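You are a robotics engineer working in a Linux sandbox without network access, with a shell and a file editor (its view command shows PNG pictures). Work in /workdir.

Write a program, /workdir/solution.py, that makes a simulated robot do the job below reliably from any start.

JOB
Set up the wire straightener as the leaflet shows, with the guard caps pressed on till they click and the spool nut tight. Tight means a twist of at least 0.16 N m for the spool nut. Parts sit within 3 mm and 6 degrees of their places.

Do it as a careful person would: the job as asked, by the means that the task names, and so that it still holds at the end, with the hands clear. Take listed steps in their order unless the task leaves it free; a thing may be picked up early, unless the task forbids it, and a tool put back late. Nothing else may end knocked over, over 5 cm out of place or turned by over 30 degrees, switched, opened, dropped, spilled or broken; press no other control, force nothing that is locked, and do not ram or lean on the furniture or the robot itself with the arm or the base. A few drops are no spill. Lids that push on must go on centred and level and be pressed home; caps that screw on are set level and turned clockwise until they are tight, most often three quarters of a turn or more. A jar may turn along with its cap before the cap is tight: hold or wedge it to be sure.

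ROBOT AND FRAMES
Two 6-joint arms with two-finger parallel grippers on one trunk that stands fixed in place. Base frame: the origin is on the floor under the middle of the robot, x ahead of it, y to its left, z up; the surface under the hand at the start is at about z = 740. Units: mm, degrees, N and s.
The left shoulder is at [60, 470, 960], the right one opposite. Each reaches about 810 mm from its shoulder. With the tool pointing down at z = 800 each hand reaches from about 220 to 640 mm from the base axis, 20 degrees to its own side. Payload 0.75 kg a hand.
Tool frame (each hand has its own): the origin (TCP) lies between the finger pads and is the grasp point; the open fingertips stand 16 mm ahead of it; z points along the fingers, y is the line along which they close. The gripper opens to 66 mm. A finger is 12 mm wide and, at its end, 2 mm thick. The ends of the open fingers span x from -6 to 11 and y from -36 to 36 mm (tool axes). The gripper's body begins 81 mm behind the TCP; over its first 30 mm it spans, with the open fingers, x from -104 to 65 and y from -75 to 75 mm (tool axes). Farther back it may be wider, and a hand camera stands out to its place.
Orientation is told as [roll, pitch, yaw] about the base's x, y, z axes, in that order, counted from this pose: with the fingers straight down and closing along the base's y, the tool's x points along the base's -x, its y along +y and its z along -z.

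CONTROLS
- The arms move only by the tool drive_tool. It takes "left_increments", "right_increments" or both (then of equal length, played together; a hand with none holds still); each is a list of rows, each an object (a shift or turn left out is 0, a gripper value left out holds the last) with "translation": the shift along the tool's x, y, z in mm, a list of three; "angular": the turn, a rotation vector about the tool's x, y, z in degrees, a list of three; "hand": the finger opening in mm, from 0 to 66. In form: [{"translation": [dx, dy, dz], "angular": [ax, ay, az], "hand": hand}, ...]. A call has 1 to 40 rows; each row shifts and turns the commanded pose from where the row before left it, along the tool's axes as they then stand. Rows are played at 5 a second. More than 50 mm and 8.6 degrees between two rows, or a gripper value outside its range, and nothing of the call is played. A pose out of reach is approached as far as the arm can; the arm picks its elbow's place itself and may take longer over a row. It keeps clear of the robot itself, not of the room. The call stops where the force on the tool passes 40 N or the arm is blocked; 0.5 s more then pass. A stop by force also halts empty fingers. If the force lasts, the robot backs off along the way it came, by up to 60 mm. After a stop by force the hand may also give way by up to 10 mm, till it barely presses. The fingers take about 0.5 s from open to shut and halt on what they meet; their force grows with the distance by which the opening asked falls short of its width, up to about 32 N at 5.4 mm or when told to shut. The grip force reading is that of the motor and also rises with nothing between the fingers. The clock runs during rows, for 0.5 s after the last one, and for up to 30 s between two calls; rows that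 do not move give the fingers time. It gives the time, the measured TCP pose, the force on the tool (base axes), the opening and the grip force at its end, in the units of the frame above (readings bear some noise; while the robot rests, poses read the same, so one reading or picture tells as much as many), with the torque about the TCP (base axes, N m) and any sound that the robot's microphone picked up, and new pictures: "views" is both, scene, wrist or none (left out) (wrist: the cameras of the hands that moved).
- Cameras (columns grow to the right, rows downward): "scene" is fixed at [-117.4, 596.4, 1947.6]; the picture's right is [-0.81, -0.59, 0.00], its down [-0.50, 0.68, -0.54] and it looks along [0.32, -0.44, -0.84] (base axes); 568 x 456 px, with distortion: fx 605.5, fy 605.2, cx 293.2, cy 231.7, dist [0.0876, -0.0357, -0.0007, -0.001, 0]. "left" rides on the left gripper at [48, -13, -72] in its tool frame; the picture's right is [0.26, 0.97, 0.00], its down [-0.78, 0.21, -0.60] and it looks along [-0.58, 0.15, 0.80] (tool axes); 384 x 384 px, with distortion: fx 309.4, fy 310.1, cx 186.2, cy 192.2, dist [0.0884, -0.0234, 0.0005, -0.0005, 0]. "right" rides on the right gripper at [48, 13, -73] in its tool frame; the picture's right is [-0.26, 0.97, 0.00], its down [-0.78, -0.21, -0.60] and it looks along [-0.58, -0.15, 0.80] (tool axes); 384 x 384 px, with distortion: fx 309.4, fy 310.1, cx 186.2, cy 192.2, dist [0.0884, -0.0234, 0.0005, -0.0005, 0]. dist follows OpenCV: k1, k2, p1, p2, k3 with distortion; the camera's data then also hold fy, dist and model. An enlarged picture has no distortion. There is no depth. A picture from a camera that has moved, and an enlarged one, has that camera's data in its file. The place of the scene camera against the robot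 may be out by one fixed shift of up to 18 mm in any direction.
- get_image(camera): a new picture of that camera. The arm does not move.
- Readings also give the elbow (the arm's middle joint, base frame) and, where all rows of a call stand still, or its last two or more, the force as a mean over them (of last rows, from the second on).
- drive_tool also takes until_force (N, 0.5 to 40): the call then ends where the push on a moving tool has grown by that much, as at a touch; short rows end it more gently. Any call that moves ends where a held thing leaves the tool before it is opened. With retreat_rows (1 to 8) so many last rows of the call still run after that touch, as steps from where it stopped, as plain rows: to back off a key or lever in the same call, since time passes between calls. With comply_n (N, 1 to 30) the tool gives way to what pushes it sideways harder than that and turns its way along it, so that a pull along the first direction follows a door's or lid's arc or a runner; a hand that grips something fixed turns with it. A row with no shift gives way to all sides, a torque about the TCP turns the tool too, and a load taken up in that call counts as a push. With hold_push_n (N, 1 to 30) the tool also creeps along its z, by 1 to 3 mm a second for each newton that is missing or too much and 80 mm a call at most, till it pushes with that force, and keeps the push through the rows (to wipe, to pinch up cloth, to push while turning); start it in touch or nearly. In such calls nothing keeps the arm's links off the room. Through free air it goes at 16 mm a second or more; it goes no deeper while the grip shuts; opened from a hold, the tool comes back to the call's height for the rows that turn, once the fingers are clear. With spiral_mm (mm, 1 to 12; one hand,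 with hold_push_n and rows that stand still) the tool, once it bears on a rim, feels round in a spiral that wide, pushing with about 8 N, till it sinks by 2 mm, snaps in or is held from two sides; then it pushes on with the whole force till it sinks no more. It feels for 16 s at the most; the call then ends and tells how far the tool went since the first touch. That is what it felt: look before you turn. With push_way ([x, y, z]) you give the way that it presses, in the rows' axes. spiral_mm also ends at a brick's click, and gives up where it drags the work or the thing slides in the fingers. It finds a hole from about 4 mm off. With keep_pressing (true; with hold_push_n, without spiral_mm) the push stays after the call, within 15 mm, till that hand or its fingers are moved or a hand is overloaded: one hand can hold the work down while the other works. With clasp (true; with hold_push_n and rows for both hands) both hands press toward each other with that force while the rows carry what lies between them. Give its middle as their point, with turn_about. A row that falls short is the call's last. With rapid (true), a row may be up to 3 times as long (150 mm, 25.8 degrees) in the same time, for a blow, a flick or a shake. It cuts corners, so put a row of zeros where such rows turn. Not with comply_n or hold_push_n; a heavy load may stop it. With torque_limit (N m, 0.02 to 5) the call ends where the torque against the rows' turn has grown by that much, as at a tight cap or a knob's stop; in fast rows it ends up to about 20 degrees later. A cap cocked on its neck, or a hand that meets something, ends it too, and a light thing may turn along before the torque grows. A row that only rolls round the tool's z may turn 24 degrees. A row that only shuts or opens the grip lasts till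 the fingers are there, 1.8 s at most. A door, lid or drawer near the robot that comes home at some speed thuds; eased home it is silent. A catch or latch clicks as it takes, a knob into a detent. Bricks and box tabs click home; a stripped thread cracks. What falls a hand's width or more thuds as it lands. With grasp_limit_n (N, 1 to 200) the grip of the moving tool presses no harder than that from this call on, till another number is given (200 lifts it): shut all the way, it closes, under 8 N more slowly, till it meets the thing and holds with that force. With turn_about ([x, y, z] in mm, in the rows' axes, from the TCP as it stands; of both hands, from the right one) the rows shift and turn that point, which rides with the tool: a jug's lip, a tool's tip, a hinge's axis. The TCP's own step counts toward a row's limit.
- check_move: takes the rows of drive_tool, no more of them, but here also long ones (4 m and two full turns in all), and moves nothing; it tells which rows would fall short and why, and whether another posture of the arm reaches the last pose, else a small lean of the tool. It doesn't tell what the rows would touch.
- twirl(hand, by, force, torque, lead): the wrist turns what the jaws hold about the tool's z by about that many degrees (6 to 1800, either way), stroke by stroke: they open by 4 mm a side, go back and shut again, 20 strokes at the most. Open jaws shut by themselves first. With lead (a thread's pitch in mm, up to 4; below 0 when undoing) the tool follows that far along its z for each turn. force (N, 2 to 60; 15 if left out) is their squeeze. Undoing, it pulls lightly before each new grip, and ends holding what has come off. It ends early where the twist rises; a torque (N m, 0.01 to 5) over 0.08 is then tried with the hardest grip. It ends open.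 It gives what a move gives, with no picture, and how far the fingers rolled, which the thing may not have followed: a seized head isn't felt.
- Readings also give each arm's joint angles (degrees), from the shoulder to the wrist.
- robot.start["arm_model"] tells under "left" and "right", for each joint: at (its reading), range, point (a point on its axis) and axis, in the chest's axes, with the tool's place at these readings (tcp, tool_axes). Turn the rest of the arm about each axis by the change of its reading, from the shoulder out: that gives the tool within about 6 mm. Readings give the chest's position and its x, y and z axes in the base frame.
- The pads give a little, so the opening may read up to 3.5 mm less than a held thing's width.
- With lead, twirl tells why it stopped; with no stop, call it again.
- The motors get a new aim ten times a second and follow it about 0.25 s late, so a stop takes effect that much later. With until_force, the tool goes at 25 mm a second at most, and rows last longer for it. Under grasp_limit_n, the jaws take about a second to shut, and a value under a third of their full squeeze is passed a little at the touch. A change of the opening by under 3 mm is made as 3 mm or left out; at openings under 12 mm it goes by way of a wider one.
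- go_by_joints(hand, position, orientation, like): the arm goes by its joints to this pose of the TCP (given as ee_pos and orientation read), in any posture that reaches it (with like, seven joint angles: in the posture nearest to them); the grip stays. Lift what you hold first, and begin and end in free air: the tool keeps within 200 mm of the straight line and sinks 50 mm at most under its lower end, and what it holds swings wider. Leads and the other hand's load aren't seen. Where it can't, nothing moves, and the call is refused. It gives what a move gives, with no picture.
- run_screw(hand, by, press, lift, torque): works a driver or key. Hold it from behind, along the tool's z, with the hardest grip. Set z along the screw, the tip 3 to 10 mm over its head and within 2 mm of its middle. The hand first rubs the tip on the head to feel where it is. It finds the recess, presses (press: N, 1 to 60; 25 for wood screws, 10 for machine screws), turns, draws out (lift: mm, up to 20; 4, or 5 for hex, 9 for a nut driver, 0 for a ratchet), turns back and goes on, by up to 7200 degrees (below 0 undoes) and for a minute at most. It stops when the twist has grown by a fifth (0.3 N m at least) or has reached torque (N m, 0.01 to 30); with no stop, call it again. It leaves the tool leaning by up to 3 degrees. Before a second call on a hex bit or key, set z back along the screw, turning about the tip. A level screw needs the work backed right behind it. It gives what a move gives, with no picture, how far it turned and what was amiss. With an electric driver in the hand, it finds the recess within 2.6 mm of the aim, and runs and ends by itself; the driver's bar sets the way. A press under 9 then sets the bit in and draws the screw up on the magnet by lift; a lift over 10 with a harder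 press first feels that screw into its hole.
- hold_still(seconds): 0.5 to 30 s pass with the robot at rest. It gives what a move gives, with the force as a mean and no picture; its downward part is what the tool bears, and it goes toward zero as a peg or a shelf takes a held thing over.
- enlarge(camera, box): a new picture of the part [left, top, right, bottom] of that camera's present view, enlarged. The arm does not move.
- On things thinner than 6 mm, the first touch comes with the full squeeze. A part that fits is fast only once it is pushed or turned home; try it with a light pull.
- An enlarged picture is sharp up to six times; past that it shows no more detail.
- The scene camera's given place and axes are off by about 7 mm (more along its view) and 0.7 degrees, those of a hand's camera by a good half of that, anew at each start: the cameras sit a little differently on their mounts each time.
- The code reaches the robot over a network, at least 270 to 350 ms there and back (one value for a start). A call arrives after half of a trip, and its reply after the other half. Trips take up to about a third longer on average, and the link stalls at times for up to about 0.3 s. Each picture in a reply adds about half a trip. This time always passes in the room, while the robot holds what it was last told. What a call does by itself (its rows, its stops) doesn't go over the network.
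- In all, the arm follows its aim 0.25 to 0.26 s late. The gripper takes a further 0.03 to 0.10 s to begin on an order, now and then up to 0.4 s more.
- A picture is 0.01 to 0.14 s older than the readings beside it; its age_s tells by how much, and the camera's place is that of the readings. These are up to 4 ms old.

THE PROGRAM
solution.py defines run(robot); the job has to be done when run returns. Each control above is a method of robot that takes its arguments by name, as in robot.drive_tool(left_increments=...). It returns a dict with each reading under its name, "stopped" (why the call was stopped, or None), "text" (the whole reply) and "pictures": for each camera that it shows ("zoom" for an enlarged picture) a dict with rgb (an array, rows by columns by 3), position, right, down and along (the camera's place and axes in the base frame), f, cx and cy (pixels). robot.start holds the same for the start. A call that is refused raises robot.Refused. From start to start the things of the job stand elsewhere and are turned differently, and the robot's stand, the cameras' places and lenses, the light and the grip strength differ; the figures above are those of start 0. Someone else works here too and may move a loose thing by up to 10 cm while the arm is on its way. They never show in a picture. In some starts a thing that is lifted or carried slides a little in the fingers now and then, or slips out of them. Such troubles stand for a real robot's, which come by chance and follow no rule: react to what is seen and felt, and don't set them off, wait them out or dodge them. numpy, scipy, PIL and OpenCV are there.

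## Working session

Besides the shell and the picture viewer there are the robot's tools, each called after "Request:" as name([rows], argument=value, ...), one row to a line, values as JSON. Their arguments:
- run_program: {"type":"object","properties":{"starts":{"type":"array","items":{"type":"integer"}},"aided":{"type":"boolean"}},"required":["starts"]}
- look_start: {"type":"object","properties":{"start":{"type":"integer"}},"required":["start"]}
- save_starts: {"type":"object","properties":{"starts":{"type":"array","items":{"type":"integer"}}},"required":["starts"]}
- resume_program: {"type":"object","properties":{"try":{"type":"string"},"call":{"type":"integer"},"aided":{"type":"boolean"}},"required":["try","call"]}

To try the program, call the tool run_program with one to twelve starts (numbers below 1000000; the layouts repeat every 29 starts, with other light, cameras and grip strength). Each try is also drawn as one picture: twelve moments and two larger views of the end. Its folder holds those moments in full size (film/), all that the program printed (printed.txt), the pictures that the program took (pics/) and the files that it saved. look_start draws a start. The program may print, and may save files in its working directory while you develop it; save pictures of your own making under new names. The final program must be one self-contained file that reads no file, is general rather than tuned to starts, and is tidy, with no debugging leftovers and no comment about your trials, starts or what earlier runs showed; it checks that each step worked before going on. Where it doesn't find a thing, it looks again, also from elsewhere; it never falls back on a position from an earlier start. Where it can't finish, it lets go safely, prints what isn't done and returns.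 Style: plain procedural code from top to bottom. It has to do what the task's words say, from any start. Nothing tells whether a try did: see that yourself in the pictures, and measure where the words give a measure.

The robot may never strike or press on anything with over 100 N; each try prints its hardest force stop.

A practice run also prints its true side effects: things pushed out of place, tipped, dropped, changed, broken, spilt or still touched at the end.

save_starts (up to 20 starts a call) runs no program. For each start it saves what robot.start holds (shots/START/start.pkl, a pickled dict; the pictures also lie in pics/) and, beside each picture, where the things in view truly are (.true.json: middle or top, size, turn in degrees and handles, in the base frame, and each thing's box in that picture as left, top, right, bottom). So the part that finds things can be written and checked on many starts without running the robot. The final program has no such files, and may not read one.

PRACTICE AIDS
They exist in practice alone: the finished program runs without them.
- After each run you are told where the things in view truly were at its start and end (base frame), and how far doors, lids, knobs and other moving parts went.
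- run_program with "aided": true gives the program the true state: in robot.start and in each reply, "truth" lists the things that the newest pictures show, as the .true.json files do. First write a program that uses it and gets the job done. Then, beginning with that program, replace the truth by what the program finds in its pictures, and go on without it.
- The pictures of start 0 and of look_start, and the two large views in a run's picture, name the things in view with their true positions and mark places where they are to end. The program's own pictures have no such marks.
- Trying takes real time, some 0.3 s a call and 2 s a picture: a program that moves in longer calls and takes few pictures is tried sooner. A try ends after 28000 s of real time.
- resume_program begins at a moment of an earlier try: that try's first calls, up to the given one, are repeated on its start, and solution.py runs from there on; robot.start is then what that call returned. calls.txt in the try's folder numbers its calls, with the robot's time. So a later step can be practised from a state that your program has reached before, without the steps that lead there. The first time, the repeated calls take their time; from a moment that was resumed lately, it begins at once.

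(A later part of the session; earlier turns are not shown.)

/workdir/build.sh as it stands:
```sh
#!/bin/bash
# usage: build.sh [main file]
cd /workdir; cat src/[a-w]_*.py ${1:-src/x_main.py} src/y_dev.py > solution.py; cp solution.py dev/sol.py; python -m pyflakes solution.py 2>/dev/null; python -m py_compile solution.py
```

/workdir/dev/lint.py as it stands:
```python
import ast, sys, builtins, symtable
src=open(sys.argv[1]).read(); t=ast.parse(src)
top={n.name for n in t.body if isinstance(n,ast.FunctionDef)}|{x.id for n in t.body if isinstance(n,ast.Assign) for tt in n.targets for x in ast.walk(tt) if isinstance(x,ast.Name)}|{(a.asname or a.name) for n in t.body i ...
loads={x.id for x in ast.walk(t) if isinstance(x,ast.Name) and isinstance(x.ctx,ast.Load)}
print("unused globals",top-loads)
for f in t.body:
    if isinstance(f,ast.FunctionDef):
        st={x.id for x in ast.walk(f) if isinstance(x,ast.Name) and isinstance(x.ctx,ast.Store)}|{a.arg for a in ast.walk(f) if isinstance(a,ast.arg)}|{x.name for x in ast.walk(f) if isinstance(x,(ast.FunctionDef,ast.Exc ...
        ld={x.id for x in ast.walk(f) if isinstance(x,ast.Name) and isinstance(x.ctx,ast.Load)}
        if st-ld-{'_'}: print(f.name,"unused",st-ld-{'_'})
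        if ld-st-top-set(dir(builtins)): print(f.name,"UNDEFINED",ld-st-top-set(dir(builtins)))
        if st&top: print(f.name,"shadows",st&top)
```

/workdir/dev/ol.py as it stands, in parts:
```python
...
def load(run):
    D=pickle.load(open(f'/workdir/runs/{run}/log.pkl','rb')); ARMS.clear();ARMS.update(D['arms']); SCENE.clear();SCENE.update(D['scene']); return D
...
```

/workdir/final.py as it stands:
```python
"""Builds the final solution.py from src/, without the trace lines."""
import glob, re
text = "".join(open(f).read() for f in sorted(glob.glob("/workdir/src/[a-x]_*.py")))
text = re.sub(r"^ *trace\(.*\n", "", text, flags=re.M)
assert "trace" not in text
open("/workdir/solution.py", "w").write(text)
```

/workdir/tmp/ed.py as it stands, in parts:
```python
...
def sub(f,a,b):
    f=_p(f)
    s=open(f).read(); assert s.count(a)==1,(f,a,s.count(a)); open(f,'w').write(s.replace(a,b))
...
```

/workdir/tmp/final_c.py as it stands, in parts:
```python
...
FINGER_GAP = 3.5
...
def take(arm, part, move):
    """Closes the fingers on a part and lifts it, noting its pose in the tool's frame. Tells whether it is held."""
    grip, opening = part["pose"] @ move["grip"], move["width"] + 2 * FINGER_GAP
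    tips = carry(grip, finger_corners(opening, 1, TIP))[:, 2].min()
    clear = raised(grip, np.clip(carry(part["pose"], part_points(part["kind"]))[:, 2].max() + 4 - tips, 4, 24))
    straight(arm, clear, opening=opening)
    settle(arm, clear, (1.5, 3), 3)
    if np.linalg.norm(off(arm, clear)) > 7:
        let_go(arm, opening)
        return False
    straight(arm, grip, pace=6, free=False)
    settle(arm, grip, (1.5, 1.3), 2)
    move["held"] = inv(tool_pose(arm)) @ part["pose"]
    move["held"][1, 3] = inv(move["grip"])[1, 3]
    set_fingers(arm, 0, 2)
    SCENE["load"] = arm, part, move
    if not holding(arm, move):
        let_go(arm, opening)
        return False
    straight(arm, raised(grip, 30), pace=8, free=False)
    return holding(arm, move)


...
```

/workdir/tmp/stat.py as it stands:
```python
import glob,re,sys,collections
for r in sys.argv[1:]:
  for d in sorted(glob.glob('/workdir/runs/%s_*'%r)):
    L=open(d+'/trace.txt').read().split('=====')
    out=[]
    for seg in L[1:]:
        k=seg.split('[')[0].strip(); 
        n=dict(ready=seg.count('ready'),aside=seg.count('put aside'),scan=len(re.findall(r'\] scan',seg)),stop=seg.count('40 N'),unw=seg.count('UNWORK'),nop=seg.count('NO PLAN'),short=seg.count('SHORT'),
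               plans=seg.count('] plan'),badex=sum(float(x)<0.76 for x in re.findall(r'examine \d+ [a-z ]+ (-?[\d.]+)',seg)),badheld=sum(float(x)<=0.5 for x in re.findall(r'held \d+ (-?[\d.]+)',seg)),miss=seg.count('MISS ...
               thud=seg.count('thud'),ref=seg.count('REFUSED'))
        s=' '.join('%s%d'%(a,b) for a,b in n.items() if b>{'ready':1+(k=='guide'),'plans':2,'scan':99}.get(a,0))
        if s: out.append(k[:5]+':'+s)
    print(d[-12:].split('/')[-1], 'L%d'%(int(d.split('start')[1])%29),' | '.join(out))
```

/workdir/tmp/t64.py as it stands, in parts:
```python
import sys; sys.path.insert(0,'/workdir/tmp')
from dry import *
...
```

View /workdir/runs/036_start1006/film.png

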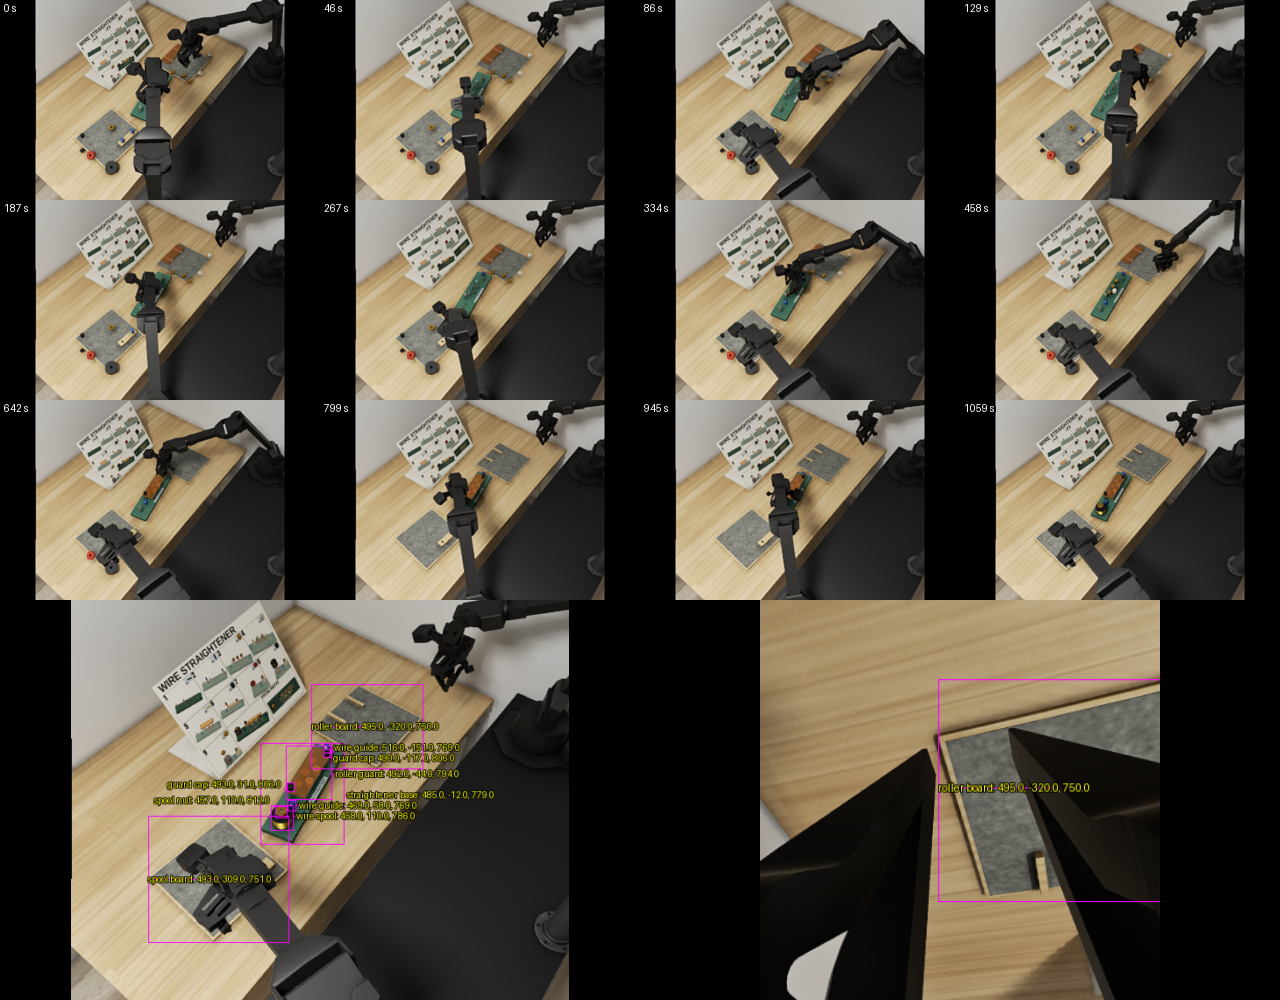

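```bash
cd /workdir && ./build.sh
```

```text
(no output)
```

Request:
run_program(starts=[1006,1007,1012,1014,1016,1017,1022,1025])

```text
start 1006: the program ran to its end; ended at 1026 s after 537 calls; force stops 1, the hardest at 46 N; side effects: none; picture: runs/037_start1006/film.png
truly, at the start (base frame, mm): straightener base middle [486.0, -12.0, 779.0], turned -78.0 degrees; brake ring middle [489.0, 431.0, 754.0], turned 138.0 degrees; wire spool middle [367.0, 420.0, 763.0], turned 46.0 degrees; brass roller middle [427.0, -225.0, 758.0], turned -77.0 degrees; nylon roller middle [399.0, -452.0, 749.0], turned 92.0 degrees; brass roller middle [493.0, -208.0, 758.0], turned 3.0 degrees; nylon roller middle [364.0, -297.0, 753.0], turned 21.0 degrees; brass roller middle [379.0, -212.0, 758.0], turned -118.0 degrees; roller guard middle [575.0, -320.0, 764.0], turned -90.0 degrees; wire guide middle [417.0, 294.0, 773.0], turned -94.0 degrees; wire guide middle [412.0, 229.0, 773.0], turned -94.0 degrees; spool nut middle [513.0, 270.0, 757.0], turned 72.0 degrees; guard cap middle [597.0, 386.0, 757.0], turned -123.0 degrees; guard cap middle [542.0, 439.0, 749.0], turned 11.0 degrees; roller board middle [495.0, -320.0, 750.0], turned -90.0 degrees; spool board middle [493.0, 309.0, 751.0], turned -94.0 degrees
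truly, at the end (base frame, mm): straightener base middle [484.0, -12.0, 779.0], turned -77.0 degrees; wire spool middle [457.0, 110.0, 786.0], turned 93.0 degrees; roller guard middle [491.0, -44.0, 794.0], turned 103.0 degrees; wire guide middle [516.0, -151.0, 769.0], turned -77.0 degrees; wire guide middle [469.0, 58.0, 769.0], turned -77.0 degrees; spool nut middle [457.0, 110.0, 812.0], turned 68.0 degrees; guard cap middle [493.0, 31.0, 806.0], turned -155.0 degrees; guard cap middle [490.0, -117.0, 806.0], turned -27.0 degrees; roller board middle [495.0, -320.0, 750.0], turned -90.0 degrees; spool board middle [492.0, 309.0, 751.0], turned -94.0 degrees
The wire straightener is set up.

start 1007: the program ran to its end; ended at 1050 s after 541 calls; force stops 0; side effects: none; picture: runs/037_start1007/film.png
truly, at the start (base frame, mm): straightener base middle [364.0, -1.0, 779.0], turned -85.0 degrees; brake ring middle [378.0, 229.0, 754.0], turned -116.0 degrees; wire spool middle [490.0, 362.0, 766.0], turned 21.0 degrees; brass roller middle [368.0, -243.0, 758.0], turned -180.0 degrees; nylon roller middle [309.0, -225.0, 758.0], turned 65.0 degrees; brass roller middle [370.0, -323.0, 758.0], turned -97.0 degrees; nylon roller middle [411.0, -296.0, 758.0], turned -10.0 degrees; brass roller middle [284.0, -412.0, 758.0], turned -43.0 degrees; roller guard middle [469.0, -335.0, 764.0], turned -97.0 degrees; wire guide middle [320.0, 290.0, 773.0], turned -90.0 degrees; wire guide middle [320.0, 225.0, 773.0], turned -90.0 degrees; spool nut middle [293.0, 446.0, 748.0], turned -11.0 degrees; guard cap middle [510.0, 199.0, 757.0], turned 44.0 degrees; guard cap middle [526.0, 244.0, 748.0], turned -28.0 degrees; spool board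 middle [395.0, 310.0, 751.0], turned -90.0 degrees; straightener leaflet middle [678.0, -13.0, 873.0], turned -97.0 degrees
truly, at the end (base frame, mm): straightener base middle [363.0, 0.0, 779.0], turned -85.0 degrees; brake ring middle [353.0, 124.0, 764.0], turned -129.0 degrees; wire spool middle [352.0, 124.0, 786.0], turned -40.0 degrees; nylon roller middle [358.0, -55.0, 781.0], turned 114.0 degrees; nylon roller middle [354.0, -11.0, 781.0], turned 81.0 degrees; roller guard middle [367.0, -31.0, 794.0], turned -85.0 degrees; wire guide middle [376.0, -143.0, 769.0], turned -85.0 degrees; wire guide middle [357.0, 71.0, 769.0], turned -85.0 degrees; spool nut middle [353.0, 124.0, 812.0], turned 4.0 degrees; guard cap middle [354.0, -105.0, 806.0], turned 5.0 degrees; guard cap middle [378.0, 41.0, 806.0], turned 104.0 degrees; roller board middle [389.0, -326.0, 750.0], turned -97.0 degrees; spool board middle [394.0, 311.0, 751.0], turned -90.0 degrees
The wire straightener is set up.

start 1012: the program ran to its end; ended at 992 s after 478 calls; force stops 0; side effects: none; picture: runs/037_start1012/film.png
truly, at the start (base frame, mm): straightener base middle [364.0, -7.0, 779.0], turned 94.0 degrees; brake ring middle [513.0, 444.0, 750.0], turned -78.0 degrees; wire spool middle [439.0, 354.0, 766.0], turned 33.0 degrees; brass roller middle [385.0, -180.0, 750.0], turned 6.0 degrees; nylon roller middle [303.0, -386.0, 750.0], turned -97.0 degrees; brass roller middle [454.0, -237.0, 758.0], turned 162.0 degrees; nylon roller middle [458.0, -458.0, 750.0], turned 4.0 degrees; brass roller middle [383.0, -438.0, 758.0], turned -46.0 degrees; roller guard middle [525.0, -320.0, 764.0], turned -90.0 degrees; wire guide middle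 [370.0, 290.0, 773.0], turned -90.0 degrees; wire guide middle [370.0, 225.0, 773.0], turned -90.0 degrees; spool nut middle [542.0, 240.0, 757.0], turned 169.0 degrees; guard cap middle [403.0, 234.0, 757.0], turned -111.0 degrees; guard cap middle [315.0, 251.0, 748.0], turned -122.0 degrees; roller board middle [445.0, -320.0, 750.0], turned -90.0 degrees; spool board middle [445.0, 310.0, 751.0], turned -90.0 degrees
truly, at the end (base frame, mm): straightener base middle [364.0, -7.0, 779.0], turned 94.0 degrees; wire spool middle [373.0, -131.0, 786.0], turned 150.0 degrees; roller guard middle [362.0, 26.0, 794.0], turned -86.0 degrees; wire guide middle [355.0, 135.0, 769.0], turned -86.0 degrees; wire guide middle [369.0, -79.0, 769.0], turned -86.0 degrees; spool nut middle [372.0, -132.0, 812.0], turned 142.0 degrees; guard cap middle [375.0, 98.0, 806.0], turned -163.0 degrees; guard cap middle [348.0, -48.0, 806.0], turned 180.0 degrees; spool board middle [444.0, 310.0, 751.0], turned -90.0 degrees; roller board middle [445.0, -320.0, 750.0], turned -90.0 degrees
The wire straightener is set up.

start 1014: the program ran to its end; ended at 1027 s after 521 calls; force stops 0; side effects: none; picture: runs/037_start1014/film.png
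truly, at the start (base frame, mm): straightener base middle [437.0, -64.0, 779.0], turned -94.0 degrees; brake ring middle [507.0, 134.0, 753.0], turned 176.0 degrees; wire spool middle [464.0, 349.0, 766.0], turned 67.0 degrees; brass roller middle [438.0, -267.0, 758.0], turned -139.0 degrees; nylon roller middle [348.0, -327.0, 758.0], turned -132.0 degrees; brass roller middle [405.0, -378.0, 758.0], turned 17.0 degrees; nylon roller middle [344.0, -369.0, 758.0], turned 94.0 degrees; brass roller middle [313.0, -266.0, 749.0], turned 96.0 degrees; roller guard middle [525.0, -370.0, 764.0], turned -90.0 degrees; wire guide middle [370.0, 232.0, 773.0], turned -88.0 degrees; wire guide middle [372.0, 167.0, 773.0], turned -88.0 degrees; spool nut middle [349.0, 367.0, 757.0], turned -11.0 degrees; guard cap middle [357.0, 298.0, 757.0], turned -31.0 degrees; guard cap middle [548.0, 253.0, 757.0], turned -11.0 degrees; roller board middle [445.0, -370.0, 750.0], turned -90.0 degrees; spool board middle [444.0, 254.0, 751.0], turned -88.0 degrees
truly, at the end (base frame, mm): straightener base middle [436.0, -64.0, 779.0], turned -94.0 degrees; brake ring middle [445.0, 61.0, 764.0], turned -166.0 degrees; wire spool middle [446.0, 60.0, 786.0], turned 20.0 degrees; roller guard middle [434.0, -96.0, 794.0], turned -94.0 degrees; wire guide middle [426.0, -206.0, 769.0], turned -94.0 degrees; wire guide middle [442.0, 8.0, 769.0], turned -94.0 degrees; spool nut middle [445.0, 61.0, 812.0], turned -34.0 degrees; guard cap middle [411.0, -166.0, 806.0], turned -75.0 degrees; guard cap middle [457.0, -25.0, 806.0], turned -34.0 degrees; roller board middle [445.0, -370.0, 750.0], turned -90.0 degrees; spool board middle [443.0, 255.0, 751.0], turned -88.0 degrees
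The wire straightener is set up.

start 1016: the program ran to its end; ended at 1158 s after 561 calls; force stops 0; side effects: none; picture: runs/037_start1016/film.png
truly, at the start (base frame, mm): straightener base middle [453.0, -59.0, 779.0], turned 134.0 degrees; brake ring middle [548.0, 141.0, 754.0], turned -158.0 degrees; wire spool middle [519.0, 238.0, 766.0], turned -112.0 degrees; brass roller middle [406.0, -310.0, 758.0], turned -38.0 degrees; nylon roller middle [314.0, -421.0, 749.0], turned -175.0 degrees; brass roller middle [421.0, -231.0, 750.0], turned -179.0 degrees; nylon roller middle [466.0, -327.0, 758.0], turned -109.0 degrees; brass roller middle [327.0, -341.0, 758.0], turned 77.0 degrees; roller guard middle [525.0, -370.0, 764.0], turned -90.0 degrees; wire guide middle [370.0, 240.0, 773.0], turned -90.0 degrees; wire guide middle [370.0, 175.0, 773.0], turned -90.0 degrees; spool nut middle [502.0, 393.0, 749.0], turned 95.0 degrees; guard cap middle [561.0, 351.0, 757.0], turned 1.0 degrees; guard cap middle [488.0, 336.0, 757.0], turned 18.0 degrees; roller board middle [445.0, -370.0, 750.0], turned -90.0 degrees; spool board middle [445.0, 260.0, 751.0], turned -90.0 degrees
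truly, at the end (base frame, mm): straightener base middle [453.0, -59.0, 779.0], turned 133.0 degrees; brake ring middle [539.0, -151.0, 764.0], turned 166.0 degrees; wire spool middle [539.0, -151.0, 786.0], turned -150.0 degrees; roller guard middle [431.0, -36.0, 794.0], turned 133.0 degrees; wire guide middle [355.0, 45.0, 769.0], turned -46.0 degrees; wire guide middle [502.0, -111.0, 769.0], turned -47.0 degrees; spool nut middle [538.0, -150.0, 812.0], turned 105.0 degrees; guard cap middle [395.0, 29.0, 806.0], turned -29.0 degrees; guard cap middle [467.0, -101.0, 806.0], turned -26.0 degrees; roller board middle [445.0, -370.0, 750.0], turned -90.0 degrees; spool board middle [445.0, 260.0, 751.0], turned -90.0 degrees
The wire straightener is set up.

start 1017: the program ran to its end; ended at 961 s after 501 calls; force stops 0; side effects: none; picture: runs/037_start1017/film.png
truly, at the start (base frame, mm): straightener base middle [325.0, -7.0, 779.0], turned -102.0 degrees; brake ring middle [360.0, 424.0, 753.0], turned -9.0 degrees; wire spool middle [516.0, 422.0, 763.0], turned 176.0 degrees; brass roller middle [339.0, -331.0, 758.0], turned 29.0 degrees; nylon roller middle [451.0, -210.0, 758.0], turned 80.0 degrees; brass roller middle [400.0, -293.0, 758.0], turned 125.0 degrees; nylon roller middle [442.0, -470.0, 750.0], turned -4.0 degrees; brass roller middle [326.0, -283.0, 758.0], turned -88.0 degrees; roller guard middle [476.0, -326.0, 764.0], turned -89.0 degrees; wire guide middle [317.0, 277.0, 773.0], turned -85.0 degrees; wire guide middle [322.0, 212.0, 773.0], turned -85.0 degrees; spool nut middle [409.0, 354.0, 757.0], turned -174.0 degrees; guard cap middle [457.0, 302.0, 757.0], turned -9.0 degrees; guard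 cap middle [282.0, 303.0, 757.0], turned 150.0 degrees; roller board middle [396.0, -327.0, 750.0], turned -89.0 degrees; spool board middle [390.0, 303.0, 751.0], turned -85.0 degrees
truly, at the end (base frame, mm): straightener base middle [324.0, -7.0, 779.0], turned -101.0 degrees; wire spool middle [348.0, 116.0, 786.0], turned 130.0 degrees; roller guard middle [318.0, -37.0, 794.0], turned -101.0 degrees; wire guide middle [296.0, -147.0, 769.0], turned 79.0 degrees; wire guide middle [338.0, 64.0, 769.0], turned -101.0 degrees; spool nut middle [348.0, 116.0, 812.0], turned 135.0 degrees; guard cap middle [349.0, 29.0, 806.0], turned -64.0 degrees; guard cap middle [286.0, -105.0, 806.0], turned 97.0 degrees; roller board middle [396.0, -327.0, 750.0], turned -89.0 degrees; spool board middle [389.0, 304.0, 751.0], turned -85.0 degrees
The wire straightener is set up.

start 1022: the program ran to its end; ended at 1038 s after 513 calls; force stops 0; side effects: none; picture: runs/037_start1022/film.png
truly, at the start (base frame, mm): straightener base middle [501.0, 3.0, 779.0], turned -85.0 degrees; brake ring middle [612.0, 206.0, 752.0], turned -134.0 degrees; wire spool middle [552.0, 334.0, 766.0], turned 161.0 degrees; brass roller middle [500.0, -219.0, 758.0], turned 74.0 degrees; nylon roller middle [456.0, -359.0, 758.0], turned 4.0 degrees; brass roller middle [493.0, -282.0, 758.0], turned -153.0 degrees; nylon roller middle [459.0, -417.0, 758.0], turned 105.0 degrees; brass roller middle [510.0, -454.0, 749.0], turned 140.0 degrees; roller guard middle [575.0, -320.0, 764.0], turned -90.0 degrees; wire guide middle [419.0, 303.0, 773.0], turned -94.0 degrees; wire guide middle [414.0, 238.0, 773.0], turned -94.0 degrees; spool nut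 middle [390.0, 444.0, 757.0], turned 81.0 degrees; guard cap middle [448.0, 218.0, 757.0], turned -21.0 degrees; guard cap middle [530.0, 279.0, 757.0], turned -173.0 degrees; roller board middle [495.0, -320.0, 750.0], turned -90.0 degrees; spool board middle [495.0, 318.0, 751.0], turned -94.0 degrees
truly, at the end (base frame, mm): straightener base middle [499.0, 3.0, 779.0], turned -84.0 degrees; brake ring middle [487.0, 127.0, 764.0], turned 120.0 degrees; wire spool middle [487.0, 127.0, 786.0], turned 148.0 degrees; wire guide middle [513.0, -139.0, 769.0], turned -84.0 degrees; wire guide middle [492.0, 74.0, 769.0], turned -84.0 degrees; spool nut middle [487.0, 127.0, 812.0], turned 57.0 degrees; guard cap middle [513.0, 45.0, 806.0], turned -46.0 degrees; guard cap middle [492.0, -102.0, 806.0], turned -173.0 degrees; roller board middle [495.0, -320.0, 750.0], turned -90.0 degrees; spool board middle [495.0, 318.0, 751.0], turned -94.0 degrees
The wire straightener is set up.

start 1025: the program ran to its end; ended at 986 s after 513 calls; force stops 0; side effects: none; picture: runs/037_start1025/film.png
truly, at the start (base frame, mm): straightener base middle [361.0, 8.0, 779.0], turned -88.0 degrees; brake ring middle [437.0, 392.0, 754.0], turned -53.0 degrees; wire spool middle [373.0, 280.0, 766.0], turned 84.0 degrees; brass roller middle [369.0, -217.0, 758.0], turned -52.0 degrees; nylon roller middle [313.0, -432.0, 758.0], turned 87.0 degrees; brass roller middle [382.0, -302.0, 758.0], turned 120.0 degrees; nylon roller middle [380.0, -376.0, 758.0], turned 143.0 degrees; brass roller middle [438.0, -222.0, 758.0], turned 103.0 degrees; roller guard middle [475.0, -342.0, 764.0], turned -96.0 degrees; wire guide middle [319.0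, 294.0, 773.0], turned -87.0 degrees; wire guide middle [322.0, 229.0, 773.0], turned -87.0 degrees; spool nut middle [266.0, 282.0, 752.0], turned -94.0 degrees; guard cap middle [310.0, 337.0, 757.0], turned 136.0 degrees; guard cap middle [470.0, 208.0, 757.0], turned 153.0 degrees; roller board middle [395.0, -334.0, 750.0], turned -96.0 degrees; spool board middle [393.0, 318.0, 751.0], turned -87.0 degrees
truly, at the end (base frame, mm): straightener base middle [361.0, 8.0, 779.0], turned -88.0 degrees; brake ring middle [356.0, 133.0, 764.0], turned -93.0 degrees; wire spool middle [356.0, 133.0, 786.0], turned 45.0 degrees; roller guard middle [363.0, -23.0, 794.0], turned -88.0 degrees; wire guide middle [367.0, -134.0, 769.0], turned -88.0 degrees; wire guide middle [358.0, 80.0, 769.0], turned -88.0 degrees; spool nut middle [356.0, 133.0, 812.0], turned 164.0 degrees; guard cap middle [347.0, -96.0, 806.0], turned -21.0 degrees; guard cap middle [377.0, 49.0, 806.0], turned 155.0 degrees; roller board middle [395.0, -334.0, 750.0], turned -96.0 degrees; spool board middle [392.0, 318.0, 751.0], turned -88.0 degrees
The wire straightener is set up.
```

```bash
cd /workdir; grep -n -B14 -A8 "force on the tool" runs/037_start1006/trace.txt | cut -c1-170; python tmp/stat.py 037; cat > tmp/t65.py <<'EOF'
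import pickle,numpy as np,sys
np.set_printoptions(precision=1,suppress=True,linewidth=200)
D=pickle.load(open('/workdir/runs/%s/log.pkl'%sys.argv[1],'rb'))
for n,(c,o,r,a) in enumerate(D['log']):
  if 'force' in (r.get('stopped') or ''):
    for k in range(n-3,n+2):
        c,o,r,a=D['log'][k]
        h='left' if 'left_increments' in o else 'right'
        rows=o.get(h+'_increments',[])
        print(k+1,c,h,len(rows),r.get(h+'_ee_pos'),r.get(h+'_wrist_force'),r.get(h+'_gripper_width'),r.get(h+'_joint angles'),(r.get('stopped') or '')[:100])
        if k==n: print(np.array([x['translation']+x['angular'] for x in rows])[:8])
EOF
python tmp/t65.py 037_start1006
```

```text
200-[369 638] plan left tilt 18 > 12 lift 10 seat
201-[371 642] take [-0.4 -0.3  0.2] [372 644] width -2.2
202-[375 651] held 109 0.87 [-0.   0.1 -0.3] [-0.7  0.   0.2]
203-[376 651] base 110 0.87 59 [ 0.7 -0.4 -0.7  0.   0.3 -0.2]
204-[378 654] ready [-0.   0.3 -0.5]
205-[379 656] feel 0 [-0.8  2.4 -4.6] [-6.4  3.9  1.8]
206-[380 657] down [ 0.8  1.5 36.8] [ 2.8 -1.1  4.7]
207-[381 659] down [ 0.   1.5 16.7] [ 1.2 -1.6  3.9]
208-[382 661] down [-0.3  1.1 -1.3] [-4.3  4.7  4.3]
209-[386 665] base 111 0.74 98 [-1.  -1.3  0.7  0.1 -0.5 -0.4]
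210-[388 667] placed 112 0.73 [ 0.1  1.3 -1.3 -0.3  0.9  0. ]
211-[388 667] ===== spool [-125.    0.   27.]
212-[390 673] examine 113 spool 1.07 [-2.8 -4.7  5.4] 14 gap -1.2
213-[390 673] plan left tilt 14 > 0 lift 0 seat
214:[392 678] STOPPED drive_tool stopped in row 4 (left hand): the force on the tool passed its limit at 46 N (the readings
215-[394 680] take [ 2.8 -1.   3.3] [395 682] width -2.5
216-[399 688] held 114 0.89 [-0.5  0.2  0.7] [-2.3 -0.1  0. ]
217-[400 688] base 115 0.94 51 [-0.2  1.7 -0.8 -0.2  0.4  0.3]
218-[401 691] ready [-0.3  0.6 -1. ]
219-[402 692] feel 0 [ 0.2  0.4 -4.4] [ 1.3 -1.3  3.9]
220-[403 694] down [ 0.6 -0.2 37. ] [ 0.2 -0.7  3.5]
221-[404 696] down [ 0.5 -0.8 17.4] [ 0.  -0.4  3.7]
222-[405 697] down [ 0.  -0.3  0.5] [-0.8  0.2  3.6]
37_start1006 L20 
37_start1007 L21 brass:badex1 | cap:ready2
37_start1012 L26 brass:badex1
37_start1014 L28 
37_start1016 L1 
37_start1017 L2 cap:badex1
37_start1022 L7 
37_start1025 L10 brass:badex1 | nut:ready2
389 drive_tool left 18 [367.2, 424.2, 806.0] [1.6, -0.2, 5.5] 65.9 [6.6, 7.4, 0.0, 139.1, 8.4, 20.0, -88.1] 
390 enlarge right 0 None None None None 
391 drive_tool left 1 [363.6, 420.1, 798.5] [2.2, 0.5, 5.8] 60.8 [9.7, 8.5, 0.0, 139.9, -1.9, 17.8, -77.7] 
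392 drive_tool left 4 [362.6, 420.6, 792.1] [3.2, -1.3, -9.3] 60.8 [10.0, 9.7, 0.0, 140.2, -4.0, 16.6, -75.4] stopped in row 4 (left hand): the force on the tool passed its limit at 46 N (the readings are from 
[[ 0.3 -1.   4.4 -0.  -0.  -0.1]
 [ 0.2 -1.7  6.7 -0.   0.1  0.1]
 [ 0.2 -1.7  6.7 -0.   0.1  0.1]
 [ 0.1 -1.1  4.4 -0.   0.1  0.1]]
393 drive_tool left 1 [367.5, 419.5, 782.5] [-1.2, 0.4, 4.0] 60.8 [10.0, 12.0, 0.0, 140.2, -5.1, 13.0, -74.1] 
```

```bash
cd /workdir && cat > tmp/e1.py <<'EOF'
import sys; sys.path.insert(0,'/workdir/tmp')
from ed import *
f='/workdir/src/h_act.py'
sub(f,'''    grip, opening = part["pose"] @ move["grip"], move["width"] + 2 * FINGER_GAP
''','''    grip, opening = part["pose"] @ move["grip"], 66 if part["kind"] == "spool" else move["width"] + 2 * FINGER_GAP
''')
EOF
./py tmp/e1.py && python final.py && python dev/lint.py solution.py; awk 'length>120 {print FILENAME": "FNR": "length}' solution.py; diff tmp/final_c.py solution.py; cp solution.py tmp/final_d.py; python -c "
for s in range(1100,1135): print(s,s%29,end=' | ')"
```

```text
unused globals {'run'}
regain_command unused {None}
1445c1445
<     grip, opening = part["pose"] @ move["grip"], move["width"] + 2 * FINGER_GAP
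---
>     grip, opening = part["pose"] @ move["grip"], 66 if part["kind"] == "spool" else move["width"] + 2 * FINGER_GAP
1100 27 | 1101 28 | 1102 0 | 1103 1 | 1104 2 | 1105 3 | 1106 4 | 1107 5 | 1108 6 | 1109 7 | 1110 8 | 1111 9 | 1112 10 | 1113 11 | 1114 12 | 1115 13 | 1116 14 | 1117 15 | 1118 16 | 1119 17 | 1120 18 | 1121 19 | 1122 20 | 1123 21 | 1124 22 | 1125 23 | 1126 24 | 1127 25 | 1128 26 | 1129 27 | 1130 28 | 1131 0 | 1132 1 | 1133 2 | 1134 3 | 
```

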